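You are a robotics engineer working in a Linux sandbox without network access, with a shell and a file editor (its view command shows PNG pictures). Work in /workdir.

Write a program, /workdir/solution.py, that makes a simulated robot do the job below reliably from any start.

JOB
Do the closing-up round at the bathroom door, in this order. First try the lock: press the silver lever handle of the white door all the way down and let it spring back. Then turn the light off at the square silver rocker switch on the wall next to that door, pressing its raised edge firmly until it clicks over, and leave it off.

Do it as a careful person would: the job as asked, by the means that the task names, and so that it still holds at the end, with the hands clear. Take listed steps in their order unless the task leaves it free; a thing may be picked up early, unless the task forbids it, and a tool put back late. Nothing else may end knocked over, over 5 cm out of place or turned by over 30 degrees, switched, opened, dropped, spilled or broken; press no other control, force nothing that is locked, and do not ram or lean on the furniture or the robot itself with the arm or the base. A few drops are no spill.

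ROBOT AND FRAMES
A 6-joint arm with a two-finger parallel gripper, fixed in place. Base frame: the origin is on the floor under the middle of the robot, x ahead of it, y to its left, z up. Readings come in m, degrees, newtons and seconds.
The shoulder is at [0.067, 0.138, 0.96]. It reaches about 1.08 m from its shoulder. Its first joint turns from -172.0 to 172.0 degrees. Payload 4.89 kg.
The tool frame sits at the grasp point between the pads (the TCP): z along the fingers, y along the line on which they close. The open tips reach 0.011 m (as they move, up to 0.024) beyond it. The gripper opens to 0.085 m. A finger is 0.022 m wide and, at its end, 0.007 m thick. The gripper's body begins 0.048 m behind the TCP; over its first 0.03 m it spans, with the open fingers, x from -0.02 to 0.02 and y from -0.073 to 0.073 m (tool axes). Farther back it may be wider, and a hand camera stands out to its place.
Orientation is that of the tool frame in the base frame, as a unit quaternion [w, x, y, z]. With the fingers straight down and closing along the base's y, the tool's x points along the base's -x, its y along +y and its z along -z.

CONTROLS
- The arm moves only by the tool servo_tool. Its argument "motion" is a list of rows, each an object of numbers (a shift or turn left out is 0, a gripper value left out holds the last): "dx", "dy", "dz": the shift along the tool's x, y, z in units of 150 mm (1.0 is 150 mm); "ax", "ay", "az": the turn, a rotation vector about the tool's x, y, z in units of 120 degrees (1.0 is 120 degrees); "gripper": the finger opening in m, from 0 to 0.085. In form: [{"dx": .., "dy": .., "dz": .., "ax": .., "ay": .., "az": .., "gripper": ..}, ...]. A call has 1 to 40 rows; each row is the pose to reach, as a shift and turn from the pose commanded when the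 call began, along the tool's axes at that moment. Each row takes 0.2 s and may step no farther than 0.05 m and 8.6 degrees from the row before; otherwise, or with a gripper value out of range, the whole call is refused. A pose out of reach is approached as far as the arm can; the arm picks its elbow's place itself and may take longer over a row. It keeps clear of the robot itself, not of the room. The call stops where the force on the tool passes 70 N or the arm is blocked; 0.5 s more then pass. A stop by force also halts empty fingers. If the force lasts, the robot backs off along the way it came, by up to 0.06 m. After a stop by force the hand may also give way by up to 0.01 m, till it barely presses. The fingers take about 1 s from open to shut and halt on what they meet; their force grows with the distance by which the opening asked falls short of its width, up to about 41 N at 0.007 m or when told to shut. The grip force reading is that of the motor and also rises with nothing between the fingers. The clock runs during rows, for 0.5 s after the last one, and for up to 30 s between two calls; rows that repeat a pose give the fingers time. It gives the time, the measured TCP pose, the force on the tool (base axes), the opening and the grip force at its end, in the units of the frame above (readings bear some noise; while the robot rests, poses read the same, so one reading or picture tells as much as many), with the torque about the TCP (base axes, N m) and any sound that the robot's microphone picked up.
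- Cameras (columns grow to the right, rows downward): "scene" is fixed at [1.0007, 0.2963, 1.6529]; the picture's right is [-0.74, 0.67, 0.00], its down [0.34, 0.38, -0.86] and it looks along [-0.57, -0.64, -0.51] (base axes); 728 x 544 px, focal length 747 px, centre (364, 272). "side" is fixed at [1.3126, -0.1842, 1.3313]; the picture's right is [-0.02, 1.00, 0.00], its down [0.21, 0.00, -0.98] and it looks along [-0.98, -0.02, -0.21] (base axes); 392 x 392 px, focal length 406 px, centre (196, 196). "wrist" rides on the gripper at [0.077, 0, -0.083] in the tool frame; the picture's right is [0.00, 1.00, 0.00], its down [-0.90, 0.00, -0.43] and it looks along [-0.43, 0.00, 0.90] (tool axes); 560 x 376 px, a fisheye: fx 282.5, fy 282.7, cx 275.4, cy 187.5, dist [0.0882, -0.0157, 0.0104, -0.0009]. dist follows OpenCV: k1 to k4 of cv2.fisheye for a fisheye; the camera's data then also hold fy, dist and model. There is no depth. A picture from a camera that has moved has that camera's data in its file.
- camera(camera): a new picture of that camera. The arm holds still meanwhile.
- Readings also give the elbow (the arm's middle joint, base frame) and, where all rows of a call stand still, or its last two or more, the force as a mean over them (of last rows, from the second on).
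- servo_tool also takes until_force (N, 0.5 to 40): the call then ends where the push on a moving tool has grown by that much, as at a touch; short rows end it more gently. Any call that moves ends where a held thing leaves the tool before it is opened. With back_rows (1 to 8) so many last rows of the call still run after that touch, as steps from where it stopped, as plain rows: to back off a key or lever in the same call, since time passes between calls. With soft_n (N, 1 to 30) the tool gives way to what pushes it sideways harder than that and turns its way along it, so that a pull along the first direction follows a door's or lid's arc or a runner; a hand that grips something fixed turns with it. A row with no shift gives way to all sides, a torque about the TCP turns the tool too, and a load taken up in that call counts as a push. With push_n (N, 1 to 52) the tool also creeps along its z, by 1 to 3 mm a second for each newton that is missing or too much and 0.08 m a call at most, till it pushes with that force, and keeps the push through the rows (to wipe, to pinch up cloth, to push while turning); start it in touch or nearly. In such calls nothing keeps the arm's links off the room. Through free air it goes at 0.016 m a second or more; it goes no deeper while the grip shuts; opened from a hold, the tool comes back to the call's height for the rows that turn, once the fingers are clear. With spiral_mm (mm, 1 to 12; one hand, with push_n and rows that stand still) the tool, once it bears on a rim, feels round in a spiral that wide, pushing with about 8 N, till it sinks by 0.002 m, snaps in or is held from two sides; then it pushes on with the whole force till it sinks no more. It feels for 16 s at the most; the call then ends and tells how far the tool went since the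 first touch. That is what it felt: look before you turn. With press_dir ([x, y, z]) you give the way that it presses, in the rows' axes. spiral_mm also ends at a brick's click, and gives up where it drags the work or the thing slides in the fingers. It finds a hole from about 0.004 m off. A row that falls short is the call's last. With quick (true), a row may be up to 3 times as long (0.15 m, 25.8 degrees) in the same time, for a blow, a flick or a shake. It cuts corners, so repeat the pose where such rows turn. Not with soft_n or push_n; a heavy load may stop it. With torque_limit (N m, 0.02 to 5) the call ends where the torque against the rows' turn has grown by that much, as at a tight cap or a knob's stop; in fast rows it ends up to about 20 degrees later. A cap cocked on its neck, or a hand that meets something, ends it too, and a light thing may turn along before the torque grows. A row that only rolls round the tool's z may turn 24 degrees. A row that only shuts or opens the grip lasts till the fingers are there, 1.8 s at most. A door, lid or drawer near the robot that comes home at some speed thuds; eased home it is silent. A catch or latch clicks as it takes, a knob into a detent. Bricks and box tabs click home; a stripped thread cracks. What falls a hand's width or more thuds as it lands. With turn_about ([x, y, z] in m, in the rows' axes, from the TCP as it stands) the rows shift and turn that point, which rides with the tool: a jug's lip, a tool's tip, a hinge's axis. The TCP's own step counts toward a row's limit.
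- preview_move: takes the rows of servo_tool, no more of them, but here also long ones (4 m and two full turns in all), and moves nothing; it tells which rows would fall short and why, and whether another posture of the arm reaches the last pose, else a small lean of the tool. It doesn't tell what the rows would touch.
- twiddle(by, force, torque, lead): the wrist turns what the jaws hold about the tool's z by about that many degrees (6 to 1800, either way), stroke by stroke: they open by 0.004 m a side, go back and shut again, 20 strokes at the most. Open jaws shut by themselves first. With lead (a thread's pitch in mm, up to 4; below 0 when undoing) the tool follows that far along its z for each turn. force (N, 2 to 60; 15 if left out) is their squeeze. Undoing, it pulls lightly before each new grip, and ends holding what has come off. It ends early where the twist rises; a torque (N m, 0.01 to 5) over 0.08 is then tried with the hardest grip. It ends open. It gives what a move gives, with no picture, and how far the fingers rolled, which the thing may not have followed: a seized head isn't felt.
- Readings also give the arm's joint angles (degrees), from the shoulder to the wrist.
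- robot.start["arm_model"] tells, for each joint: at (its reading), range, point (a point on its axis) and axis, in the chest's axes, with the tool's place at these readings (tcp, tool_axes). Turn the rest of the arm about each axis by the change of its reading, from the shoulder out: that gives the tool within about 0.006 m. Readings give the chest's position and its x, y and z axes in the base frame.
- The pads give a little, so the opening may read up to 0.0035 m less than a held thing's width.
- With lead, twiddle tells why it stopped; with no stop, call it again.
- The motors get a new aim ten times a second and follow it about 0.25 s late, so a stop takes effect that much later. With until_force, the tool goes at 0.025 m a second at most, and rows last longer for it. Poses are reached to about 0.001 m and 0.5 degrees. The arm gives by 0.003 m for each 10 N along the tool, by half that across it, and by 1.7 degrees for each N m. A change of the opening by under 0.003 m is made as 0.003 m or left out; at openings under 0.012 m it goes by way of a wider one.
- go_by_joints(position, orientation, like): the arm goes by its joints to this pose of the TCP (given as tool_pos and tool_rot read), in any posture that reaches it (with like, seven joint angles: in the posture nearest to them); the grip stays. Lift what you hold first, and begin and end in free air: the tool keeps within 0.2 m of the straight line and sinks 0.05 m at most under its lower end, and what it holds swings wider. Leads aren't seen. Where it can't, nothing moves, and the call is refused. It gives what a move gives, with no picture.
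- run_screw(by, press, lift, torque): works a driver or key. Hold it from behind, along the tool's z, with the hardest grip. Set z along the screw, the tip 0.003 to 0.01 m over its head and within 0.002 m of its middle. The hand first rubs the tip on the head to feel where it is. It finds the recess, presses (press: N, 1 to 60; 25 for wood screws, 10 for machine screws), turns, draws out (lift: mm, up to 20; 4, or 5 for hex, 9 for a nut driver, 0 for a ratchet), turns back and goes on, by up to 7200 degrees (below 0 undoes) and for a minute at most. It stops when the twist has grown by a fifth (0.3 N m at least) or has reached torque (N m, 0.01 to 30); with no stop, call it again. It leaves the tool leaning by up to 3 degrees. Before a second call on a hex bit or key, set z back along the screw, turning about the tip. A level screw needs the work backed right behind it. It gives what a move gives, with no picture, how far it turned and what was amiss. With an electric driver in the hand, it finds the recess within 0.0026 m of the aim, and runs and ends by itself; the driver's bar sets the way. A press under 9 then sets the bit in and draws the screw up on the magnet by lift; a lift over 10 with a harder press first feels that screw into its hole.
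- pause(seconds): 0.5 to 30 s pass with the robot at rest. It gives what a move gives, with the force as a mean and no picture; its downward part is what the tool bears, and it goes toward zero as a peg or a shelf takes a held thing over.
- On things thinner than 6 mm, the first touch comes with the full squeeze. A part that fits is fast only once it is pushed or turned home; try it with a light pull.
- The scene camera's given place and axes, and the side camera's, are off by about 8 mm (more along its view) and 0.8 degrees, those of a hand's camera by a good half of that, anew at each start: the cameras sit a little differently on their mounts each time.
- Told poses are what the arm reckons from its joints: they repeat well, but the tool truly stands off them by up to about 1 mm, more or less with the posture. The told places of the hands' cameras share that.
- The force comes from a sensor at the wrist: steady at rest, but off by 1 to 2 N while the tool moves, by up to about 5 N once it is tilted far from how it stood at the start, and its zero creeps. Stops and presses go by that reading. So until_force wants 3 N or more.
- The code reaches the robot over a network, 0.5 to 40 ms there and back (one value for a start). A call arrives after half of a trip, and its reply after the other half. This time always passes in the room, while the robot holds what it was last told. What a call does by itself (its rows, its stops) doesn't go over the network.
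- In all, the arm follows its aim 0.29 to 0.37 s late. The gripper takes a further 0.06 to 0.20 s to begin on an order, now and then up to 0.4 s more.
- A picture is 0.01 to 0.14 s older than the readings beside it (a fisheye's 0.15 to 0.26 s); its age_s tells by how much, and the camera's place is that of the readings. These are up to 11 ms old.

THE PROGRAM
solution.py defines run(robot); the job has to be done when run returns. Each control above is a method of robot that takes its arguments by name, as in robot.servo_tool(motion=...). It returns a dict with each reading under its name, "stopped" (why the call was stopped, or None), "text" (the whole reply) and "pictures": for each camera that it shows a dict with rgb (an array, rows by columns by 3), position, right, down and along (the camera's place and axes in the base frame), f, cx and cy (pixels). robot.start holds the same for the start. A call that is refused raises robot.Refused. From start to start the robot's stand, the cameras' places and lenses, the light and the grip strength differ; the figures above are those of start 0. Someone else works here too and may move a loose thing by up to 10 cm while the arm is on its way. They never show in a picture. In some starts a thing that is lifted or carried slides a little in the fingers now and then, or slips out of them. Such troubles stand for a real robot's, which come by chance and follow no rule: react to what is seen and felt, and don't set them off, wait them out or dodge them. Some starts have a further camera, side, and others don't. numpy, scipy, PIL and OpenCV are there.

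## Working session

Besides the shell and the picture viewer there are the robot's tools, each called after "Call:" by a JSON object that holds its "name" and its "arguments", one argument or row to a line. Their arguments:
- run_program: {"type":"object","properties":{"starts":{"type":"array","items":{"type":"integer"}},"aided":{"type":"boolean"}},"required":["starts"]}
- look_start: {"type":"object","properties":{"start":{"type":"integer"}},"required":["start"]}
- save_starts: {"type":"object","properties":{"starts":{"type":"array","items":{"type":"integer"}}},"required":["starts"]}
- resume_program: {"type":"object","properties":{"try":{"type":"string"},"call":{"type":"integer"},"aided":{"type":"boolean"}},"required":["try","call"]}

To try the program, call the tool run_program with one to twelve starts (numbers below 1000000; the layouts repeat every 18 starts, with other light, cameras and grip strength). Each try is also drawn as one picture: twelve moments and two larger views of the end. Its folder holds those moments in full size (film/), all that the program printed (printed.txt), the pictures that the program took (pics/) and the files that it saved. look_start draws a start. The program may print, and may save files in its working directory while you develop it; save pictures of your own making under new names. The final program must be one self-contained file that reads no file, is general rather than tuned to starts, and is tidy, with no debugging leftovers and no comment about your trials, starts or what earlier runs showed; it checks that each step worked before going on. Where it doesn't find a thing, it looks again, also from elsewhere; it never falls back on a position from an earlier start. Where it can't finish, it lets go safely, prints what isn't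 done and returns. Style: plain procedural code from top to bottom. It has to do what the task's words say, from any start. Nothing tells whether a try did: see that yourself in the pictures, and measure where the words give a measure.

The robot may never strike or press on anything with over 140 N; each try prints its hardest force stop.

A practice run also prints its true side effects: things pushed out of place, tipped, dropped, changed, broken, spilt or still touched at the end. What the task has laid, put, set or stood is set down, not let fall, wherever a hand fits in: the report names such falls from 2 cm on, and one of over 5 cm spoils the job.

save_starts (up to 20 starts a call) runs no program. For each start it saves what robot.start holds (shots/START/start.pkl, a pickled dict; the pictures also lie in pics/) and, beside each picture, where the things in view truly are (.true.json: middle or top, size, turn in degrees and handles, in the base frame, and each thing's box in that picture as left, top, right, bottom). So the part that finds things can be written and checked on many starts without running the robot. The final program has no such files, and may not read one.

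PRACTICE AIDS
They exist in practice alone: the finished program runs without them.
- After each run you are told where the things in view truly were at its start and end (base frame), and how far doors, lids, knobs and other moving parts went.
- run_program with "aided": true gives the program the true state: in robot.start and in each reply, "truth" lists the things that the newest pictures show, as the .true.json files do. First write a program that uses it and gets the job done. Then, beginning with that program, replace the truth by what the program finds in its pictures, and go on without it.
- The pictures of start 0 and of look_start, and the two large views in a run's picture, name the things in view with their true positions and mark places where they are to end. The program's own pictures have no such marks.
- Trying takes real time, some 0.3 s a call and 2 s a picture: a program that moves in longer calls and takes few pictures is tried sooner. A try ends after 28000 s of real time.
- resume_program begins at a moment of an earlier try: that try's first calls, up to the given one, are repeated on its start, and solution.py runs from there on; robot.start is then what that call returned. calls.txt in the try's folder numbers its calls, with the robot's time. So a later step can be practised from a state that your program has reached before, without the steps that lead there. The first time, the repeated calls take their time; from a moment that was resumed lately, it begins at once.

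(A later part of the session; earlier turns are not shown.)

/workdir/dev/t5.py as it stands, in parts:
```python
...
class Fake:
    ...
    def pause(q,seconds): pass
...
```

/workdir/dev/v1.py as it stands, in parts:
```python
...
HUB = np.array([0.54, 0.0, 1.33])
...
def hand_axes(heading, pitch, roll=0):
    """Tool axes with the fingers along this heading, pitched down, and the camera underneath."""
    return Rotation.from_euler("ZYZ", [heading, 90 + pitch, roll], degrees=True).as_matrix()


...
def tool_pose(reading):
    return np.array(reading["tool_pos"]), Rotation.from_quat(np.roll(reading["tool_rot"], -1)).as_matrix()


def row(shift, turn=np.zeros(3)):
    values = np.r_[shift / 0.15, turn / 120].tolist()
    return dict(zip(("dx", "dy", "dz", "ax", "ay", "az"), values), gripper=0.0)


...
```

Call:
{"name": "run_program", "arguments": {
  "starts": [108,111,114,117,118,119,123,124,2000,3001]
}}

```text
start 108: the program ran to its end; ended at 122 s after 107 calls; force stops 0; side effects: none; picture: runs/009_start108/film.png
truly, at the start (base frame, m): entrance handle middle [0.745, -0.437, 1.06], turned to -0.0 degrees (shut 0.0, open 35.0); light switch rocker middle [0.42, -0.485, 1.143], turned to 7.0 degrees (shut -7.0, open 7.0)
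truly, at the end (base frame, m): entrance handle middle [0.745, -0.437, 1.06], turned to -0.0 degrees (shut 0.0, open 35.0); light switch rocker middle [0.42, -0.485, 1.143], turned to -7.0 degrees (shut -7.0, open 7.0)
truly, parts that move: entrance handle turns from 0 (shut) to 35 (open) degrees: -0 at the start, -0 to 35 on the way, -0 at the end; light switch rocker turns from -7 (shut) to 7 (open) degrees: 7 at the start, -7 to 7 on the way, -7 at the end
Found the lever at [ 0.705 -0.478  1.058] and the switch at [ 0.42  -0.492  1.142].
The lever went down to its stop and sprang back.
The light is off.
0.23 0.37 0.77 0.51 0.30 fit 0.89 [-91.7  -3.6   3.1  -0.1   0.1   0.3] fit 0.83 [-90.1  -3.2   6.    0.9   0.7   7.9] angle 0 | bend 129.8 | Flever 27.3 Fswitch 9.9 clicks [62] of 71 dark [140, 0]

start 111: the program ran to its end; ended at 123 s after 107 calls; force stops 0; side effects: none; picture: runs/009_start111/film.png
truly, at the start (base frame, m): entrance handle middle [0.745, -0.437, 1.06], turned to -0.0 degrees (shut 0.0, open 35.0); light switch rocker middle [0.42, -0.485, 1.143], turned to 7.0 degrees (shut -7.0, open 7.0)
truly, at the end (base frame, m): entrance handle middle [0.745, -0.437, 1.06], turned to -0.0 degrees (shut 0.0, open 35.0); light switch rocker middle [0.42, -0.485, 1.143], turned to -7.0 degrees (shut -7.0, open 7.0)
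truly, parts that move: entrance handle turns from 0 (shut) to 35 (open) degrees: -0 at the start, -0 to 35 on the way, -0 at the end; light switch rocker turns from -7 (shut) to 7 (open) degrees: 7 at the start, -7 to 7 on the way, -7 at the end
Found the lever at [ 0.705 -0.478  1.059] and the switch at [ 0.42  -0.492  1.142].
The lever went down to its stop and sprang back.
The light is off.
0.22 0.39 0.68 0.47 0.28 fit 0.89 [-91.4  -3.6   2.9  -0.1   0.3  -0.1] fit 0.85 [-90.1  -3.5   5.4   5.1   0.8  -5.1] angle 0 | bend 130.2 | Flever 24.8 Fswitch 7.6 clicks [64] of 71 dark [128, 0]

start 114: the program ran to its end; ended at 126 s after 108 calls; force stops 0; side effects: none; picture: runs/009_start114/film.png
truly, at the start (base frame, m): entrance handle middle [0.745, -0.437, 1.06], turned to -0.0 degrees (shut 0.0, open 35.0); light switch rocker middle [0.42, -0.485, 1.143], turned to 7.0 degrees (shut -7.0, open 7.0)
truly, at the end (base frame, m): entrance handle middle [0.745, -0.437, 1.06], turned to -0.0 degrees (shut 0.0, open 35.0); light switch rocker middle [0.42, -0.485, 1.143], turned to -7.0 degrees (shut -7.0, open 7.0)
truly, parts that move: entrance handle turns from 0 (shut) to 35 (open) degrees: -0 at the start, -0 to 35 on the way, -0 at the end; light switch rocker turns from -7 (shut) to 7 (open) degrees: 7 at the start, -7 to 7 on the way, -7 at the end
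Found the lever at [ 0.705 -0.479  1.057] and the switch at [ 0.42  -0.492  1.141].
The lever went down to its stop and sprang back.
The light is off.
0.23 0.44 0.73 0.44 0.28 fit 0.88 [-91.5  -2.9   3.1  -0.1  -0.1   0.1] fit 0.83 [-90.6  -3.6   5.1   3.2   4.2   1.4] angle 0 | bend 130.0 | Flever 27.8 Fswitch 8.5 clicks [64] of 72 dark [132, 0]

start 117: the program ran to its end; ended at 126 s after 108 calls; force stops 0; side effects: none; picture: runs/009_start117/film.png
truly, at the start (base frame, m): entrance handle middle [0.745, -0.437, 1.06], turned to -0.0 degrees (shut 0.0, open 35.0); light switch rocker middle [0.42, -0.485, 1.143], turned to 7.0 degrees (shut -7.0, open 7.0)
truly, at the end (base frame, m): entrance handle middle [0.745, -0.437, 1.06], turned to -0.0 degrees (shut 0.0, open 35.0); light switch rocker middle [0.42, -0.485, 1.143], turned to -7.0 degrees (shut -7.0, open 7.0)
truly, parts that move: entrance handle turns from 0 (shut) to 35 (open) degrees: -0 at the start, -0 to 35 on the way, -0 at the end; light switch rocker turns from -7 (shut) to 7 (open) degrees: 7 at the start, -7 to 7 on the way, -7 at the end
Found the lever at [ 0.705 -0.478  1.059] and the switch at [ 0.421 -0.492  1.142].
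The lever went down to its stop and sprang back.
The light is off.
0.23 0.40 0.74 0.48 0.27 fit 0.87 [-92.1  -3.7   2.8   0.1   0.1  -0.1] fit 0.81 [-90.3  -3.    5.7   3.1  -0.3  -2.6] angle 0 | bend 130.0 | Flever 22.6 Fswitch 15.2 clicks [64] of 72 dark [128, 0]

start 118: the program crashed; ended at 3 s after 3 calls; force stops 0; side effects: entrance lever was not taken as far as it goes; picture: runs/009_start118/film.png
truly, at the start (base frame, m): entrance handle middle [0.795, -0.387, 1.06], turned to -0.0 degrees (shut 0.0, open 35.0); light switch rocker middle [0.47, -0.435, 1.143], turned to 7.0 degrees (shut -7.0, open 7.0)
truly, at the end (base frame, m): entrance handle middle [0.795, -0.387, 1.06], turned to -0.0 degrees (shut 0.0, open 35.0); light switch rocker middle [0.47, -0.435, 1.143], turned to 7.0 degrees (shut -7.0, open 7.0)
truly, parts that move: entrance handle turns from 0 (shut) to 35 (open) degrees: -0 at the start, -0 to -0 on the way, -0 at the end; light switch rocker turns from -7 (shut) to 7 (open) degrees: 7 at the start, 7 to 7 on the way, 7 at the end
Not done: trying the lock and turning the light off (the hand did not reach [0.54 0.   1.33]: out of reach).
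Traceback (most recent call last):
  File "solution.py", line 393, in run
    print(" ".join(NOTES), "| bend", max(o["joint angles"][5] for o in L), "| Flever %.1f Fswitch %.1f" % (F[:-22].max(), F[-22:].max()), "clicks", c, "of", len(L),
                                                                                                           ~~~~~~~~~~~^^
ValueError: zero-size array to reduction operation maximum which has no identity

start 119: the program ran to its end; ended at 131 s after 108 calls; force stops 0; side effects: none; picture: runs/009_start119/film.png
truly, at the start (base frame, m): entrance handle middle [0.745, -0.387, 1.06], turned to -0.0 degrees (shut 0.0, open 35.0); light switch rocker middle [0.42, -0.435, 1.143], turned to 7.0 degrees (shut -7.0, open 7.0)
truly, at the end (base frame, m): entrance handle middle [0.745, -0.387, 1.06], turned to -0.0 degrees (shut 0.0, open 35.0); light switch rocker middle [0.42, -0.435, 1.143], turned to -7.0 degrees (shut -7.0, open 7.0)
truly, parts that move: entrance handle turns from 0 (shut) to 35 (open) degrees: -0 at the start, -0 to 35 on the way, -0 at the end; light switch rocker turns from -7 (shut) to 7 (open) degrees: 7 at the start, -7 to 7 on the way, -7 at the end
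Found the lever at [ 0.705 -0.428  1.06 ] and the switch at [ 0.42  -0.441  1.143].
The lever went down to its stop and sprang back.
The light is off.
0.21 0.35 0.60 0.45 0.27 fit 0.87 [-91.   -2.4   2.8   0.    0.2   0.3] fit 0.84 [-90.3  -3.3   5.3  -1.8   1.2  -0.7] angle 0 | bend 132.5 | Flever 23.2 Fswitch 11.9 clicks [64] of 72 dark [136, 0]

start 123: the program ran to its end; ended at 122 s after 108 calls; force stops 0; side effects: none; picture: runs/009_start123/film.png
truly, at the start (base frame, m): entrance handle middle [0.745, -0.387, 1.06], turned to -0.0 degrees (shut 0.0, open 35.0); light switch rocker middle [0.42, -0.435, 1.143], turned to 7.0 degrees (shut -7.0, open 7.0)
truly, at the end (base frame, m): entrance handle middle [0.745, -0.387, 1.06], turned to -0.0 degrees (shut 0.0, open 35.0); light switch rocker middle [0.42, -0.435, 1.143], turned to -7.0 degrees (shut -7.0, open 7.0)
truly, parts that move: entrance handle turns from 0 (shut) to 35 (open) degrees: -0 at the start, -0 to 35 on the way, -0 at the end; light switch rocker turns from -7 (shut) to 7 (open) degrees: 7 at the start, -7 to 7 on the way, -7 at the end
Found the lever at [ 0.705 -0.427  1.059] and the switch at [ 0.42  -0.441  1.142].
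The lever went down to its stop and sprang back.
The light is off.
0.21 0.34 0.59 0.42 0.28 fit 0.87 [-90.4  -3.7   2.6  -0.2  -0.   -0.6] fit 0.83 [-90.1  -4.    5.    0.   -3.4   1.2] angle 0 | bend 132.2 | Flever 24.2 Fswitch 7.8 clicks [64] of 72 dark [122, 0]

start 124: the program ran to its end; ended at 124 s after 108 calls; force stops 0; side effects: none; picture: runs/009_start124/film.png
truly, at the start (base frame, m): entrance handle middle [0.745, -0.387, 1.06], turned to -0.0 degrees (shut 0.0, open 35.0); light switch rocker middle [0.42, -0.435, 1.143], turned to 7.0 degrees (shut -7.0, open 7.0)
truly, at the end (base frame, m): entrance handle middle [0.745, -0.387, 1.06], turned to -0.0 degrees (shut 0.0, open 35.0); light switch rocker middle [0.42, -0.435, 1.143], turned to -7.0 degrees (shut -7.0, open 7.0)
truly, parts that move: entrance handle turns from 0 (shut) to 35 (open) degrees: -0 at the start, -0 to 35 on the way, -0 at the end; light switch rocker turns from -7 (shut) to 7 (open) degrees: 7 at the start, -7 to 7 on the way, -7 at the end
Found the lever at [ 0.704 -0.427  1.059] and the switch at [ 0.42  -0.442  1.142].
The lever went down to its stop and sprang back.
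The light is off.
0.22 0.35 0.66 0.43 0.25 fit 0.89 [-91.2  -4.4   3.5  -0.1   0.   -0.2] fit 0.82 [-89.8  -3.7   5.3  -3.6  -2.2   0.3] angle 0 | bend 133.3 | Flever 21.5 Fswitch 8.9 clicks [65] of 72 dark [145, 0]

start 2000: the program ran to its end; ended at 121 s after 107 calls; force stops 0; side effects: none; picture: runs/009_start2000/film.png
truly, at the start (base frame, m): entrance handle middle [0.745, -0.387, 1.06], turned to -0.0 degrees (shut 0.0, open 35.0); light switch rocker middle [0.42, -0.435, 1.143], turned to 7.0 degrees (shut -7.0, open 7.0)
truly, at the end (base frame, m): entrance handle middle [0.745, -0.387, 1.06], turned to -0.0 degrees (shut 0.0, open 35.0); light switch rocker middle [0.42, -0.435, 1.143], turned to -7.0 degrees (shut -7.0, open 7.0)
truly, parts that move: entrance handle turns from 0 (shut) to 35 (open) degrees: -0 at the start, -0 to 35 on the way, -0 at the end; light switch rocker turns from -7 (shut) to 7 (open) degrees: 7 at the start, -7 to 7 on the way, -7 at the end
Found the lever at [ 0.706 -0.428  1.058] and the switch at [ 0.421 -0.442  1.142].
The lever went down to its stop and sprang back.
The light is off.
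0.22 0.33 0.67 0.46 0.28 fit 0.80 [-91.2  -3.2   4.2  -0.    0.3  -0. ] fit 0.80 [-90.   -3.5   5.7   1.9   3.    6.3] angle 0 | bend 133.2 | Flever 26.7 Fswitch 7.5 clicks [63] of 71 dark [125, 0]

start 3001: the program ran to its end; ended at 129 s after 108 calls; force stops 0; side effects: none; picture: runs/009_start3001/film.png
truly, at the start (base frame, m): entrance handle middle [0.745, -0.387, 1.06], turned to -0.0 degrees (shut 0.0, open 35.0); light switch rocker middle [0.42, -0.435, 1.143], turned to 7.0 degrees (shut -7.0, open 7.0)
truly, at the end (base frame, m): entrance handle middle [0.745, -0.387, 1.06], turned to -0.0 degrees (shut 0.0, open 35.0); light switch rocker middle [0.42, -0.435, 1.143], turned to -7.0 degrees (shut -7.0, open 7.0)
truly, parts that move: entrance handle turns from 0 (shut) to 35 (open) degrees: -0 at the start, -0 to 35 on the way, -0 at the end; light switch rocker turns from -7 (shut) to 7 (open) degrees: 7 at the start, -7 to 7 on the way, -7 at the end
Found the lever at [ 0.706 -0.429  1.056] and the switch at [ 0.421 -0.442  1.141].
The lever went down to its stop and sprang back.
The light is off.
0.21 0.35 0.64 0.42 0.27 fit 0.84 [-91.5  -4.5   3.1  -0.1   0.1   0.1] fit 0.80 [-90.4  -3.8   5.4   2.3  -2.8  -3.1] angle 0 | bend 132.7 | Flever 27.6 Fswitch 13.2 clicks [64] of 72 dark [140, 0]
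```

```bash
cd /workdir && cat -n dev/v1.py
```

```text
     1	"""Closing-up round at the bathroom door: try the lever handle, then turn the light off.
     2	
     3	The hand camera finds both fittings by their outlines. The shut fingers then push the lever to
     4	its stop and let it rise again, and press the raised end of the rocker until it clicks over.
     5	
     6	Units are metres, degrees and newtons. Wall axes are (along the wall, out of it, up); a wall's
     7	heading is the compass direction, in the base frame, that points into it.
     8	"""
     9	import cv2
    10	import numpy as np
    11	from scipy.ndimage import map_coordinates, uniform_filter1d
    12	from scipy.optimize import least_squares
    13	from scipy.spatial.transform import Rotation
    14	
    15	
    16	class Unfinished(Exception):
    17	    """A step could not be done."""
    18	
    19	
    20	def rectangle(half_width, out, bottom, top):
    21	    """The four edges of a rectangle parallel to the wall."""
    22	    corners = [(-half_width, out, bottom), (half_width, out, bottom), (half_width, out, top), (-half_width, out, top)]
    23	    return np.array([(corners[i - 1], corners[i]) for i in range(4)])
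    24	
    25	
    26	# Shapes in wall axes: the switch from the middle of its plate, the lever from the foot of its spindle.
    27	ROCKER_HALF = 0.029
    28	SWITCH_PLATE = rectangle(0.043, 0.0, -0.043, 0.043)
    29	ROCKER = rectangle(0.0225, 0.006, -ROCKER_HALF, ROCKER_HALF)
    30	BACKPLATE = rectangle(0.02, 0.0, -0.129, 0.061)
    31	BAR = np.array([[(0.03, 0.048, up), (0.115, 0.048, up)] for up in (-0.009, 0.009)])
    32	ON_BAR = np.array([0.082, 0.052, 0.01])
    33	ON_ROCKER = np.array([0.0, 0.01, 0.019])
    34	
    35	# Points in the tool frame: the parts of the shut fingers that touch, and where the camera sees a thing well.
    36	FINGER_SIDE = np.array([0.014, 0.0, 0.0])
    37	FINGER_TIP = np.array([-0.011, 0.0, 0.024])
    38	SWITCH_IN_VIEW = np.array([0.033, 0.0, 0.133])
    39	LEVER_IN_VIEW = np.array([0.025, 0.0, 0.19])
    40	
    41	# The room is surveyed round a hub in front of the robot, as (direction, rise); close-ups are (slant, pitch, roll).
    42	HUB = np.array([0.54, 0.0, 1.33])
    43	SURVEYS = [(-90, 0.0), (-90, 0.1), (-90, -0.1), (0, 0.0), (90, 0.0)]
    44	SWITCH_CLOSE_UPS = [(10, 35, 60), (35, 25, 0), (15, 25, -45)]
    45	LEVER_CLOSE_UPS = [(15, 45, 0), (20, 30, 0)]
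    46	
    47	# The layout is one vector: both places, the wall's heading, how far the rocker's lower and upper
    48	# ends stand out, and the error of the camera's mount (shift, turn in radians).
    49	SWITCH, LEVER, HEADING, ENDS, MOUNT = slice(0, 3), slice(3, 6), 6, slice(7, 9), slice(9, 15)
    50	LAYOUT_SPREAD = np.array([0.05] * 6 + [15.0] + [0.005] * 2 + [0.006] * 3 + [0.008] * 3)
    51	
    52	SEARCH_CELL = np.array([0.004, 0.01, 0.004])
    53	ATTEMPTS = 3
    54	
    55	
    56	# ---------------------------------------------------------------- moving
    57	
    58	def wall_axes(heading):
    59	    return Rotation.from_euler("z", heading + 90, degrees=True).as_matrix()
    60	
    61	
    62	def hand_axes(heading, pitch, roll=0):
    63	    """Tool axes with the fingers along this heading, pitched down, and the camera underneath."""
    64	    return Rotation.from_euler("ZYZ", [heading, 90 + pitch, roll], degrees=True).as_matrix()
    65	
    66	
    67	def facing_wall(layout, slant, pitch, roll):
    68	    """Tool axes toward the wall, slanted away from the robot so that the hand stays clear of its own wrist."""
    69	    outward = np.sign(layout[SWITCH] @ wall_axes(layout[HEADING])[:, 0])
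    70	    return hand_axes(layout[HEADING] + outward * slant, pitch, roll)
    71	
    72	
    73	def tool_pose(reading):
    74	    return np.array(reading["tool_pos"]), Rotation.from_quat(np.roll(reading["tool_rot"], -1)).as_matrix()
    75	
    76	
    77	def row(shift, turn=np.zeros(3)):
    78	    values = np.r_[shift / 0.15, turn / 120].tolist()
    79	    return dict(zip(("dx", "dy", "dz", "ax", "ay", "az"), values), gripper=0.0)
    80	
    81	
    82	def move(robot, position, axes, careful=False):
    83	    """Go straight to a pose through free air; a careful move is slow and ends at a touch."""
    84	    here, turned = tool_pose(robot.pause(seconds=0.5))
    85	    shift = turned.T @ (position - here)
    86	    turn = Rotation.from_matrix(turned.T @ axes).as_rotvec(degrees=True)
    87	    count = int(max(np.linalg.norm(shift) / (0.004 if careful else 0.03), np.linalg.norm(turn) / 7)) + 1
    88	    rows = [row(shift * k / count, turn * k / count) for k in range(1, count + 1)]
    89	    reading = robot.servo_tool(motion=rows, **({"until_force": 8} if careful else {}))
    90	    if reading["stopped"] or np.linalg.norm(reading["tool_pos"] - position) > 0.006:
    91	        raise Unfinished(f"the hand did not reach {np.round(position, 3)}: {reading['stopped'] or 'out of reach'}")
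    92	    return reading
    93	
    94	
    95	def follow(robot, axes, path):
    96	    """Shift the commanded pose from the path's first point through the others; this also holds under load."""
    97	    return robot.servo_tool(motion=[row(axes.T @ (point - path[0])) for point in path[1:]])
    98	
    99	
   100	def withdraw(robot, distance):
   101	    """Draw the hand straight back along its fingers."""
   102	    robot.servo_tool(motion=[row(np.array([0, 0, -distance * k / 10])) for k in range(1, 11)])
   103	
   104	
   105	# ---------------------------------------------------------------- seeing
   106	
   107	def look(robot):
   108	    """A picture from the resting hand, with its log brightness, in which shadows keep an edge's contrast."""
   109	    robot.pause(seconds=0.5)
   110	    view = dict(robot.camera(camera="wrist")["pictures"]["wrist"])
   111	    grey = view["rgb"].astype(np.float32).mean(axis=2)
   112	    view["brightness"] = float(np.median(grey))
   113	    view["shade"] = np.log(cv2.GaussianBlur(grey, (0, 0), 0.8) + 0.05 * view["brightness"] + 1)
   114	    return view
   115	
   116	
   117	def project(view, points, mount=np.zeros(6)):
   118	    """Pixels of base-frame points in a fisheye picture."""
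   119	    axes = np.array([view["right"], view["down"], view["along"]])
   120	    local = ((points - view["position"]) @ axes.T - mount[:3]) @ Rotation.from_rotvec(mount[3:]).as_matrix()
   121	    radius = np.hypot(local[..., 0], local[..., 1]) + 1e-9
   122	    angle = np.arctan2(radius, local[..., 2])
   123	    scale = angle * np.polyval([*view["dist"][::-1], 1], angle ** 2) / radius
   124	    return local[..., :2] * scale[..., None] * [view["f"], view["fy"]] + [view["cx"], view["cy"]]
   125	
   126	
   127	def turned_lever(points, side, angle):
   128	    """Points of the lever when it is pressed down by this angle; side is the way it points along the wall."""
   129	    return points @ Rotation.from_euler("y", angle, degrees=True).as_matrix().T * [side, 1, 1]
   130	
   131	
   132	def edge_volume(view, axes, corner):
   133	    """For each cell of a box in wall axes: +1 where the picture shows an upright edge, -1 for a level one."""
   134	    sheet = np.stack(np.indices((300, 1, 150)), axis=-1)[:, 0] * SEARCH_CELL + corner
   135	    sheets = []
   136	    for depth in np.arange(60) * SEARCH_CELL[1]:
   137	        pixels = project(view, (sheet + [0, depth, 0]) @ axes.T).astype(np.float32)
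   138	        shade = cv2.remap(view["shade"], pixels, None, cv2.INTER_LINEAR, borderValue=np.nan)
   139	        along, up = np.square(np.nan_to_num(np.gradient(shade)))
   140	        sheets.append((along - up) / (along + up + 0.04 ** 2))
   141	    return np.stack(sheets, axis=1)
   142	
   143	
   144	def best_cell(volumes, edges):
   145	    """The score (0 to 1) and the place where every edge of a shape shows best in all the volumes."""
   146	    total = 0
   147	    for start, end in edges:
   148	        span = np.abs(end - start) / SEARCH_CELL
   149	        axis = int(np.argmax(span))
   150	        middle = np.rint((start + end) / 2 / SEARCH_CELL).astype(int)
   151	        for volume in volumes:
   152	            support = uniform_filter1d(volume if axis == 2 else -volume, round(span[axis]), axis)
   153	            total = total + np.roll(np.log(np.maximum(support, 0.05)), -middle, (0, 1, 2))
   154	    cell = np.unravel_index(np.argmax(total), total.shape)
   155	    return np.exp(total[cell] / (len(edges) * len(volumes))), cell * SEARCH_CELL
   156	
   157	
   158	def search(views, heading):
   159	    """Score, rough layout and lever side, supposing that the views show a wall with this heading."""
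   160	    axes = wall_axes(heading)
   161	    corner = np.mean([view["position"] for view in views], axis=0) @ axes - [0.6, 0.85, 0.6]
   162	    volumes = [edge_volume(view, axes, corner) for view in views]
   163	    switch_score, switch = best_cell(volumes, np.concatenate([SWITCH_PLATE, ROCKER]))
   164	    levers = {side: best_cell(volumes, np.concatenate([BACKPLATE, turned_lever(BAR, side, 0)])) for side in (1, -1)}
   165	    side = max(levers, key=lambda side: levers[side][0])
   166	    lever_score, lever = levers[side]
   167	    layout = np.r_[axes @ (corner + switch), axes @ (corner + lever), heading, np.zeros(8)]
   168	    return min(switch_score, lever_score), layout, side
   169	
   170	
   171	def pieces(edges):
   172	    """Each edge as four pieces of six points."""
   173	    share = np.linspace(0.08, 0.92, 24).reshape(4, 6, 1)
   174	    return (edges[:, None, None, 0] * (1 - share) + edges[:, None, None, 1] * share).reshape(-1, 6, 3)
   175	
   176	
   177	def outline(view, layout, thing):
   178	    """Pixels of the pieces of a thing's outline. A raised end of the rocker bulges only on its far sides."""
   179	    axes = wall_axes(layout[HEADING])
   180	    if thing == LEVER:
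   181	        points = pieces(BACKPLATE)
   182	    else:
   183	        eye = (view["position"] - layout[SWITCH]) @ axes
   184	        middles = ROCKER.mean(axis=1) * [1, 0, 1]
   185	        far = np.repeat(np.sum((middles - eye) * middles, axis=1) > 0, 4)
   186	        lower, upper = layout[ENDS]
   187	        rocker = pieces(ROCKER)
   188	        rocker[far, :, 1] += np.interp(rocker[far, :, 2], [-ROCKER_HALF, 0, ROCKER_HALF], [lower, 0, upper])
   189	        points = np.concatenate([pieces(SWITCH_PLATE), rocker])
   190	    return project(view, layout[thing] + points @ axes.T, layout[MOUNT])
   191	
   192	
   193	def normals_of(pixels):
   194	    direction = pixels[:, -1:] - pixels[:, :1]
   195	    return direction[..., ::-1] * [1, -1] / np.linalg.norm(direction, axis=-1, keepdims=True)
   196	
   197	
   198	def contrast(view, pixels, normals):
   199	    """The step in shade across each piece; a plain edge gives 1 or more."""
   200	    ahead, behind = (map_coordinates(view["shade"], np.moveaxis(at[..., ::-1], -1, 0), order=1, mode="nearest")
   201	                     for at in (pixels + normals, pixels - normals))
   202	    return np.abs(np.mean(ahead - behind, axis=-1)) / 0.1
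   203	
   204	
   205	def slide(view, pixels, reach):
   206	    """Slide an outline by up to reach pixels to where it fits best; gives the fit (0 to 1) and the outline."""
   207	    shifts = np.indices((2 * reach + 1,) * 2).reshape(2, -1).T[:, None, None] - reach
   208	    fits = np.tanh(contrast(view, pixels + shifts, normals_of(pixels))).mean(axis=1)
   209	    return fits.max(), pixels + shifts[np.argmax(fits)]
   210	
   211	
   212	def snap(view, pixels):
   213	    """For each piece: the middle of the picture's edge beside it, and its normal weighted by the contrast."""
   214	    normals = normals_of(pixels)
   215	    offsets = np.linspace(-5, 5, 41)[:, None]
   216	    strength = contrast(view, pixels + offsets[..., None, None] * normals, normals)
   217	    best = np.argmax(strength * np.exp(-offsets ** 2 / 18), axis=0)
   218	    weights = np.tanh(strength[best, np.arange(len(best))])
   219	    return pixels.mean(axis=1) + offsets[best] * normals[:, 0], weights[:, None] * normals[:, 0]
   220	
   221	
   222	def refine(sightings, layout, reaches):
   223	    """Fit the layout to the edges in (thing, view) pairs; also gives the poorer of the two things' fits."""
   224	    expected = np.r_[layout[:HEADING + 1], np.zeros(8)]
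   225	
   226	    def misfit(trial, found):
   227	        errors = [np.sum((outline(view, trial, thing).mean(axis=1) - middles) * normals, axis=1)
   228	                  for (thing, view), (middles, normals) in zip(sightings, found)]
   229	        return np.concatenate(errors + [(trial - expected) / LAYOUT_SPREAD])
   230	
   231	    for reach in reaches:
   232	        found = [snap(view, slide(view, outline(view, layout, thing), reach)[1]) for thing, view in sightings]
   233	        layout = least_squares(misfit, layout, loss="soft_l1", x_scale=LAYOUT_SPREAD, args=(found,)).x
   234	    fits = [np.mean([slide(view, outline(view, layout, thing), 0)[0] for thing, view in sightings if thing == wanted])
   235	            for wanted in (SWITCH, LEVER)]
   236	    return layout, min(fits)
   237	
   238	
   239	def lever_angle(views, layout, side):
   240	    """The angle by which the lever hangs down in these views."""
   241	    angles = np.arange(-10, 51, 2)
   242	    fits = []
   243	    for angle in angles:
   244	        points = layout[LEVER] + pieces(turned_lever(BAR, side, angle)) @ wall_axes(layout[HEADING]).T
   245	        fits.append(sum(slide(view, project(view, points, layout[MOUNT]), 2)[0] for view in views))
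   246	    return angles[np.argmax(fits)]
   247	
   248	
   249	# ---------------------------------------------------------------- finding the fittings
   250	
   251	def close_ups(robot, layout, target, in_view, stances):
   252	    views = []
   253	    for stance in stances:
   254	        axes = facing_wall(layout, *stance)
   255	        move(robot, target - axes @ in_view, axes)
   256	        views.append(look(robot))
   257	    return views
   258	
   259	
   260	def lever_close_ups(robot, layout, side):
   261	    middle = layout[LEVER] + wall_axes(layout[HEADING]) @ [0.04 * side, 0.025, -0.03]
   262	    return close_ups(robot, layout, middle, LEVER_IN_VIEW, LEVER_CLOSE_UPS)
   263	
   264	
   265	def locate(robot):
   266	    """Survey the room from the hub until both fittings show, then measure them from close by."""
   267	    move(robot, HUB, hand_axes(0, 90))
   268	    for direction, rise in SURVEYS:
   269	        views = []
   270	        for aside in (-0.09, 0.09):
   271	            move(robot, HUB + wall_axes(direction) @ [aside, -0.12, rise], hand_axes(direction * 5 / 6, 45))
   272	            views.append(look(robot))
   273	        guesses = [search(views, direction + turn) for turn in (-40, -20, 0, 20, 40)]
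   274	        score, layout, side = max(guesses, key=lambda guess: guess[0])
   275	        if score < 0.42:
   276	            continue
   277	        sightings = [(thing, view) for thing in (SWITCH, LEVER) for view in views]
   278	        layout, fit = refine(sightings, layout, (6, 2, 0))
   279	        if fit < 0.5:
   280	            continue
   281	        sightings += [(SWITCH, view) for view in close_ups(robot, layout, layout[SWITCH], SWITCH_IN_VIEW, SWITCH_CLOSE_UPS)]
   282	        sightings += [(LEVER, view) for view in lever_close_ups(robot, layout, side)]
   283	        layout, fit = refine(sightings, layout, (25, 10, 4, 0, 0))
   284	        if fit >= 0.5 and abs(np.diff(layout[ENDS])[0]) > 0.002:
   285	            print(f"Found the lever at {layout[LEVER].round(3)} and the switch at {layout[SWITCH].round(3)}.")
   286	            return layout, side
   287	    raise Unfinished("the lever and the switch were not found")
   288	
   289	
   290	# ---------------------------------------------------------------- the two steps
   291	
   292	def press_lever(robot, layout, side):
   293	    """Push the lever down its arc with the side of the fingers, then let it rise. True if it met its stop."""
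   294	    axes = facing_wall(layout, 18, 30, -15 * side)
   295	    angles = np.arange(-13.5, 60, 1.5)
   296	    arc = np.array([turned_lever(ON_BAR, side, angle) for angle in angles])
   297	    path = layout[LEVER] + arc @ wall_axes(layout[HEADING]).T - axes @ FINGER_SIDE
   298	    move(robot, path[0] - 0.07 * axes[:, 2], axes)
   299	    reading = move(robot, path[0], axes, careful=True)
   300	    places, forces = [np.array(reading["tool_pos"])], [np.array(reading["wrist_force"])]
   301	    at_stop = False
   302	    for step in range(1, len(path)):
   303	        reading = follow(robot, axes, path[step - 1:step + 1])
   304	        places.append(np.array(reading["tool_pos"]))
   305	        forces.append(np.array(reading["wrist_force"]))
   306	        load = np.linalg.norm(forces[-1] - forces[0])
   307	        if angles[step] > 20:
   308	            # At the stop the hand no longer follows its orders and the force against it climbs.
   309	            ordered = path[step] - path[step - 2]
   310	            followed = (places[-1] - places[-3]) @ ordered / (ordered @ ordered)
   311	            climb = (forces[-3] - forces[-1]) @ ordered / np.linalg.norm(ordered)
   312	            at_stop = followed < 0.35 and climb > 5
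   313	        if at_stop or load > 60 or reading["stopped"]:
   314	            break
   315	    if load > 4:
   316	        follow(robot, axes, np.r_[path[step:0:-2], path[:1]])
   317	    withdraw(robot, 0.07)
   318	    return at_stop
   319	
   320	
   321	def press_rocker(robot, layout):
   322	    """Press the rocker's raised end with the fingertips, then draw back. True if the light went out."""
   323	    lower, upper = layout[ENDS]
   324	    wall = wall_axes(layout[HEADING])
   325	    axes = facing_wall(layout, 15, 20, 0)
   326	    touch = layout[SWITCH] + wall @ (ON_ROCKER * [1, 1, np.sign(upper - lower)]) - axes @ FINGER_TIP
   327	    path = touch + np.arange(0.01, -0.025, -0.001)[:, None] * wall[:, 1]
   328	    move(robot, path[0] - 0.07 * axes[:, 2], axes)
   329	    lit = look(robot)["brightness"]
   330	    unloaded = np.array(move(robot, path[0], axes, careful=True)["wrist_force"])
   331	    clicked = False
   332	    for step in range(1, len(path)):
   333	        reading = follow(robot, axes, path[step - 1:step + 1])
   334	        clicked = clicked or "click" in reading["text"]
   335	        if np.linalg.norm(reading["wrist_force"] - unloaded) > (8 if clicked else 45) or reading["stopped"]:
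   336	            break
   337	    follow(robot, axes, np.linspace(path[step], path[0], 5))
   338	    withdraw(robot, 0.07)
   339	    dark = look(robot)["brightness"] < 0.5 * lit
   340	    if clicked and not dark:
   341	        raise Unfinished("the rocker clicked over, but the room is still lit")
   342	    return dark
   343	
   344	
   345	def run(robot):
   346	    left = ["trying the lock", "turning the light off"]
   347	    try:
   348	        for _ in range(ATTEMPTS):
   349	            layout, side = locate(robot)
   350	            if press_lever(robot, layout, side):
   351	                break
   352	        else:
   353	            raise Unfinished("the lever's stop was not felt")
   354	        if lever_angle(lever_close_ups(robot, layout, side), layout, side) > 8:
   355	            raise Unfinished("the lever did not spring back")
   356	        print("The lever went down to its stop and sprang back.")
   357	        left.pop(0)
   358	
   359	        for attempt in range(ATTEMPTS):
   360	            if attempt:
   361	                layout, _ = locate(robot)
   362	            if press_rocker(robot, layout):
   363	                break
   364	        else:
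   365	            raise Unfinished("the rocker did not click over")
   366	        print("The light is off.")
   367	    except (Unfinished, robot.Refused) as reason:
   368	        print(f"Not done: {' and '.join(left)} ({reason}).")
   369	    withdraw(robot, 0.06)
```

```bash
cd /workdir && cat dev/spy.py; cat dev/kin.py; ls runs; cat runs/009_start118/calls.txt; cat runs/009_start118/printed.txt; ls runs/009_start118 runs/009_start118/*
```

```text
_run, _search, _refine, _angle = run, search, refine, lever_angle
NOTES = []
def search(v, h):
    o = _search(v, h); NOTES.append("%.2f" % o[0]); return o
def refine(*a):
    o = _refine(*a); NOTES.append("fit %.2f" % o[1]); NOTES.append(str((o[0][6:12] * [1, 1e3, 1e3, 1e3, 1e3, 1e3]).round(1))); return o
def lever_angle(*a):
    o = _angle(*a); NOTES.append("angle %d" % o); return o
class Spy:
    def __init__(s, robot): s.r = robot; s.log = []
    def __getattr__(s, k):
        f = getattr(s.r, k)
        if k in ("Refused", "start"): return f
        def g(**kw):
            o = f(**kw); s.log.append((k, kw, o)); return o
        return g
def run(robot):
    import pickle
    s = Spy(robot); _run(s)
    L = [o for k, kw, o in s.log if k == "servo_tool"]
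    F = np.array([np.linalg.norm(o["wrist_force"]) for o in L]); c = [i for i, o in enumerate(L) if "click" in o["text"]]
    print(" ".join(NOTES), "| bend", max(o["joint angles"][5] for o in L), "| Flever %.1f Fswitch %.1f" % (F[:-22].max(), F[-22:].max()), "clicks", c, "of", len(L),
          "dark", [round(float(np.median(o["pictures"]["wrist"]["rgb"]))) for k, kw, o in s.log if k == "camera"][-2:])
    pickle.dump(s.log, open("log.pkl", "wb"))
import pickle, numpy as np
from scipy.spatial.transform import Rotation as Rot
from scipy.optimize import least_squares
np.set_printoptions(precision=3,suppress=True,linewidth=200)
M=pickle.load(open('/workdir/shots/0/start.pkl','rb'))['arm_model']
IDX=[0,1,3,4,5,6]
def fk(q):
    R=np.eye(3);t=np.zeros(3);pts=[]
    for k,i in enumerate(IDX):
        a=np.array(M['axis'][i]);p=np.array(M['point'][i])
        pts.append(R@p+t+[0,0,.96])
        Q=Rot.from_rotvec(a*np.radians(q[k]-M['at'][i])).as_matrix()
        t=R@(p-Q@p)+t;R=R@Q
    return R@np.array(M['tcp'])+t+[0,0,.96],R@np.array(M['tool_axes']).T,np.array(pts)
def ik(p,R,q0):
    def f(q):
        a,B,_=fk(q);return np.r_[a-p,0.3*Rot.from_matrix(B@R.T).as_rotvec()]
    return least_squares(f,q0).x
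def facing(heading,pitch,roll=0):
    h,p=np.radians([heading,pitch])
    z=np.array([np.cos(h)*np.cos(p),np.sin(h)*np.cos(p),-np.sin(p)]);y=np.array([-np.sin(h),np.cos(h),0])
    return np.column_stack([np.cross(y,z),y,z])@Rot.from_euler('z',roll,degrees=True).as_matrix()
def path(q,p1,R1,n=12):
    p0,R0,_=fk(q);a=Rot.from_matrix(R0.T@R1).as_rotvec();qs=[];ym=9
    for k in range(1,n+1):
        q=ik(p0+(np.array(p1)-p0)*k/n,R0@Rot.from_rotvec(a*k/n).as_matrix(),q);qs.append(q);ym=min(ym,fk(q)[2][:,1].min())
    qs=np.array(qs);return q,qs[:,4].max(),ym
if __name__=='__main__':
    q=np.array([-90.3,-19.3,93.4,74.1,90,-90.3])
    print(fk(q)[0])
    for p,o in [((.5,-.1,1.28),(0,90)),((.5,-.12,1.27),(-75,50)),((.68,-.12,1.25),(-90,50)),((.79,-.33,1.12),(-90,25)),((.79,-.38,1.08),(-90,20)),((.79,-.38,1.0),(-90,20,-35)),((.42,-.33,1.2),(-90,25)),((.42,-.33,1.2),(-90,25,60)),((.42,-.33,1.2),(-90,25,-60)),((.42,-.41,1.15),(-90,20))]:
        q,j5,ym=path(q,p,facing(*o));print(p,o,q.round(0),round(j5),round(ym,3),fk(q)[2][3])
003_start5
004_start0
004_start1
004_start5
005_start1
006_start0
006_start1
006_start10
006_start11
006_start2
006_start3
006_start4
006_start5
006_start6
006_start7
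006_start8
006_start9
007_start1000
007_start1001
007_start12
007_start13
007_start14
007_start15
007_start16
007_start17
007_start18
007_start19
007_start20
007_start23
008_start100
008_start101
008_start102
008_start103
008_start104
008_start105
009_start108
009_start111
009_start114
009_start117
009_start118
009_start119
009_start123
009_start124
009_start2000
009_start3001
1 1.0 s pause
2 2.5 s servo_tool
3 3.3 s servo_tool
Not done: trying the lock and turning the light off (the hand did not reach [0.54 0.   1.33]: out of reach).
Traceback (most recent call last):
  File "solution.py", line 393, in run
    print(" ".join(NOTES), "| bend", max(o["joint angles"][5] for o in L), "| Flever %.1f Fswitch %.1f" % (F[:-22].max(), F[-22:].max()), "clicks", c, "of", len(L),
                                                                                                           ~~~~~~~~~~~^^
ValueError: zero-size array to reduction operation maximum which has no identity
runs/009_start118/calls.txt
runs/009_start118/film.png
runs/009_start118/printed.txt
runs/009_start118/solution.py

runs/009_start118:
calls.txt
film
film.png
pics
printed.txt
solution.py

runs/009_start118/film:
00_0s.png
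01_0s.png
02_0s.png
03_0s.png
04_0s.png
05_0s.png
06_3s.png
07_3s.png
08_3s.png
09_3s.png
10_3s.png
11_3s.png

runs/009_start118/pics:
000_scene.json
000_scene.png
000_side.json
000_side.png
000_wrist.json
000_wrist.png
```

```bash
cd /workdir && cat dev/v1.py > solution.py && cat >> solution.py <<'EOF'


def run(robot):
    print(robot.start["text"][:700] if "text" in robot.start else robot.start.keys())
    here, turned = tool_pose(robot.pause(seconds=0.5))
    position, axes = HUB, hand_axes(0, 90)
    shift = turned.T @ (position - here)
    turn = Rotation.from_matrix(turned.T @ axes).as_rotvec(degrees=True)
    count = int(max(np.linalg.norm(shift) / 0.03, np.linalg.norm(turn) / 7)) + 1
    rows = [row(shift * k / count, turn * k / count) for k in range(1, count + 1)]
    print(robot.preview_move(motion=rows))
    r = robot.servo_tool(motion=rows)
    print(r["text"]); print(list(r.keys()))
    raise SystemExit
EOF
```

```text
(no output)
```

Call:
{"name": "run_program", "arguments": {
  "starts": [118,100]
}}

```text
start 118: the program ran to its end; ended at 3 s after 3 calls; force stops 0; side effects: entrance lever was not taken as far as it goes; picture: runs/010_start118/film.png
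truly, at the start (base frame, m): entrance handle middle [0.795, -0.387, 1.06], turned to -0.0 degrees (shut 0.0, open 35.0); light switch rocker middle [0.47, -0.435, 1.143], turned to 7.0 degrees (shut -7.0, open 7.0)
truly, at the end (base frame, m): entrance handle middle [0.795, -0.387, 1.06], turned to -0.0 degrees (shut 0.0, open 35.0); light switch rocker middle [0.47, -0.435, 1.143], turned to 7.0 degrees (shut -7.0, open 7.0)
truly, parts that move: entrance handle turns from 0 (shut) to 35 (open) degrees: -0 at the start, -0 to -0 on the way, -0 at the end; light switch rocker turns from -7 (shut) to 7 (open) degrees: 7 at the start, 7 to 7 on the way, 7 at the end
time: 0.0
tool_pos: [0.1496, -0.3584, 1.2265]
tool_rot: [-0.001, 0.0, 1.0, 0.0]
wrist_force: [0.0, 0.0, 0.0]
ft_torque: [0.0, 0.0, 0.0]
width: 0.0851
grasp_force: 0.0
joint angles: [-97.1, -18.3, 0.0, 92.8, 74.5, 90.1, -97.2]
elbow: [0.0838, 0.1322, 1.363]
chest position: [-0.0, -0.0002, 0.9599]
chest axes: [[1.0, 0.0, 0.0], [0.0, 1.0, 0.0], [0.0, 0.0, 1.0]]
{'stopped': None, 'text': "would fall short: row 1, 2, 3, 4, 5, 6, 7, 8, 9, 10, 11, 12, 13, 14, 15, 16, 17, 18 (row 1: the arm would meet the robot's body; short by 0.004 m and 0.0 degrees; another posture of the arm reaches the last pose)", 'would fall short': "row 1, 2, 3, 4, 5, 6, 7, 8, 9, 10, 11, 12, 13, 14, 15, 16, 17, 18 (row 1: the arm would meet the robot's body; short by 0.004 m and 0.0 degrees; another posture of the arm reaches the last pose)", 'pictures': {}}
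time: 2.5
tool_pos: [0.1686, -0.3406, 1.2314]
tool_rot: [-0.003, 0.0, 1.0, -0.001]
wrist_force: [-1.1, -0.7, 0.2]
ft_torque: [0.1, -0.14, 0.0]
width: 0.0
grasp_force: 14.9
joint angles: [-94.1, -19.8, 0.0, 93.0, 73.3, 90.3, -94.1]
elbow: [0.0771, 0.143, 1.36]
out of reach, approached as far as the arm can: row 1 (row 1: the arm would meet the robot's body; short by 0.004 m and 0.0 degrees)
joints allow a turn about the tool's z of: [0.0, -80.0]
chest position: [-0.0, -0.0002, 0.9599]
chest axes: [[1.0, 0.0, 0.0], [0.0, 1.0, 0.0], [0.0, 0.0, 1.0]]
['stopped', 'text', 'time', 'tool_pos', 'tool_rot', 'wrist_force', 'ft_torque', 'width', 'grasp_force', 'joint angles', 'elbow', 'out of reach, approached as far as the arm can', "joints allow a turn about the tool's z of", 'chest position', 'chest axes', 'pictures']

start 100: the program ran to its end; ended at 5 s after 3 calls; force stops 0; side effects: entrance lever was not taken as far as it goes; picture: runs/010_start100/film.png
truly, at the start (base frame, m): entrance handle middle [0.795, -0.387, 1.06], turned to -0.0 degrees (shut 0.0, open 35.0); light switch rocker middle [0.47, -0.435, 1.143], turned to 7.0 degrees (shut -7.0, open 7.0)
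truly, at the end (base frame, m): entrance handle middle [0.795, -0.387, 1.06], turned to -0.0 degrees (shut 0.0, open 35.0); light switch rocker middle [0.47, -0.435, 1.143], turned to 7.0 degrees (shut -7.0, open 7.0)
truly, parts that move: entrance handle turns from 0 (shut) to 35 (open) degrees: -0 at the start, -0 to -0 on the way, -0 at the end; light switch rocker turns from -7 (shut) to 7 (open) degrees: 7 at the start, 7 to 7 on the way, 7 at the end
time: 0.0
tool_pos: [0.2173, -0.3215, 1.2932]
tool_rot: [0.0, 0.0, 1.0, 0.0]
wrist_force: [0.0, 0.0, 0.0]
ft_torque: [0.0, 0.0, 0.0]
width: 0.0853
grasp_force: 0.1
joint angles: [-85.9, -16.8, 0.0, 81.3, 64.6, 90.0, -85.9]
elbow: [0.058, 0.1231, 1.367]
chest position: [0.0001, 0.0, 0.9599]
chest axes: [[1.0, 0.0, 0.0], [0.0, 1.0, 0.0], [0.0, 0.0, 1.0]]
{'stopped': None, 'text': 'every row is in reach', 'every row is in reach': '', 'pictures': {}}
time: 4.8
tool_pos: [0.5401, 0.0011, 1.3301]
tool_rot: [-0.001, 0.0, 1.0, 0.001]
wrist_force: [0.1, -0.3, 0.6]
ft_torque: [0.06, 0.01, -0.01]
width: 0.0
grasp_force: 20.2
joint angles: [-16.1, 2.4, 0.0, 59.0, 61.2, 90.0, -16.1]
elbow: [0.0792, 0.0019, 1.385]
joints allow a turn about the tool's z of: [190.0, -150.0]
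chest position: [0.0001, 0.0, 0.9599]
chest axes: [[1.0, 0.0, 0.0], [0.0, 1.0, 0.0], [0.0, 0.0, 1.0]]
['stopped', 'text', 'time', 'tool_pos', 'tool_rot', 'wrist_force', 'ft_torque', 'width', 'grasp_force', 'joint angles', 'elbow', "joints allow a turn about the tool's z of", 'chest position', 'chest axes', 'pictures']
```

Call:
{"name": "save_starts", "arguments": {
  "starts": [118,119,113,124,136,137,131,142,154,155,149,160,172,173,167,178,190,191,185,196]
}}

```text
shots/118: start.pkl, pics/000_scene.true.json, pics/000_wrist.true.json, pics/000_side.true.json
shots/119: start.pkl, pics/000_scene.true.json, pics/000_wrist.true.json, pics/000_side.true.json
shots/113: start.pkl, pics/000_scene.true.json, pics/000_wrist.true.json, pics/000_side.true.json
shots/124: start.pkl, pics/000_scene.true.json, pics/000_wrist.true.json, pics/000_side.true.json
shots/136: start.pkl, pics/000_scene.true.json, pics/000_wrist.true.json, pics/000_side.true.json
shots/137: start.pkl, pics/000_scene.true.json, pics/000_wrist.true.json, pics/000_side.true.json
shots/131: start.pkl, pics/000_scene.true.json, pics/000_wrist.true.json, pics/000_side.true.json
shots/142: start.pkl, pics/000_scene.true.json, pics/000_wrist.true.json, pics/000_side.true.json
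shots/154: start.pkl, pics/000_scene.true.json, pics/000_wrist.true.json, pics/000_side.true.json
shots/155: start.pkl, pics/000_scene.true.json, pics/000_wrist.true.json, pics/000_side.true.json
shots/149: start.pkl, pics/000_scene.true.json, pics/000_wrist.true.json, pics/000_side.true.json
shots/160: start.pkl, pics/000_scene.true.json, pics/000_wrist.true.json, pics/000_side.true.json
shots/172: start.pkl, pics/000_scene.true.json, pics/000_wrist.true.json, pics/000_side.true.json
shots/173: start.pkl, pics/000_scene.true.json, pics/000_wrist.true.json, pics/000_side.true.json
shots/167: start.pkl, pics/000_scene.true.json, pics/000_wrist.true.json, pics/000_side.true.json
shots/178: start.pkl, pics/000_scene.true.json, pics/000_wrist.true.json, pics/000_side.true.json
shots/190: start.pkl, pics/000_scene.true.json, pics/000_wrist.true.json, pics/000_side.true.json
shots/191: start.pkl, pics/000_scene.true.json, pics/000_wrist.true.json, pics/000_side.true.json
shots/185: start.pkl, pics/000_scene.true.json, pics/000_wrist.true.json, pics/000_side.true.json
shots/196: start.pkl, pics/000_scene.true.json, pics/000_wrist.true.json, pics/000_side.true.json
```

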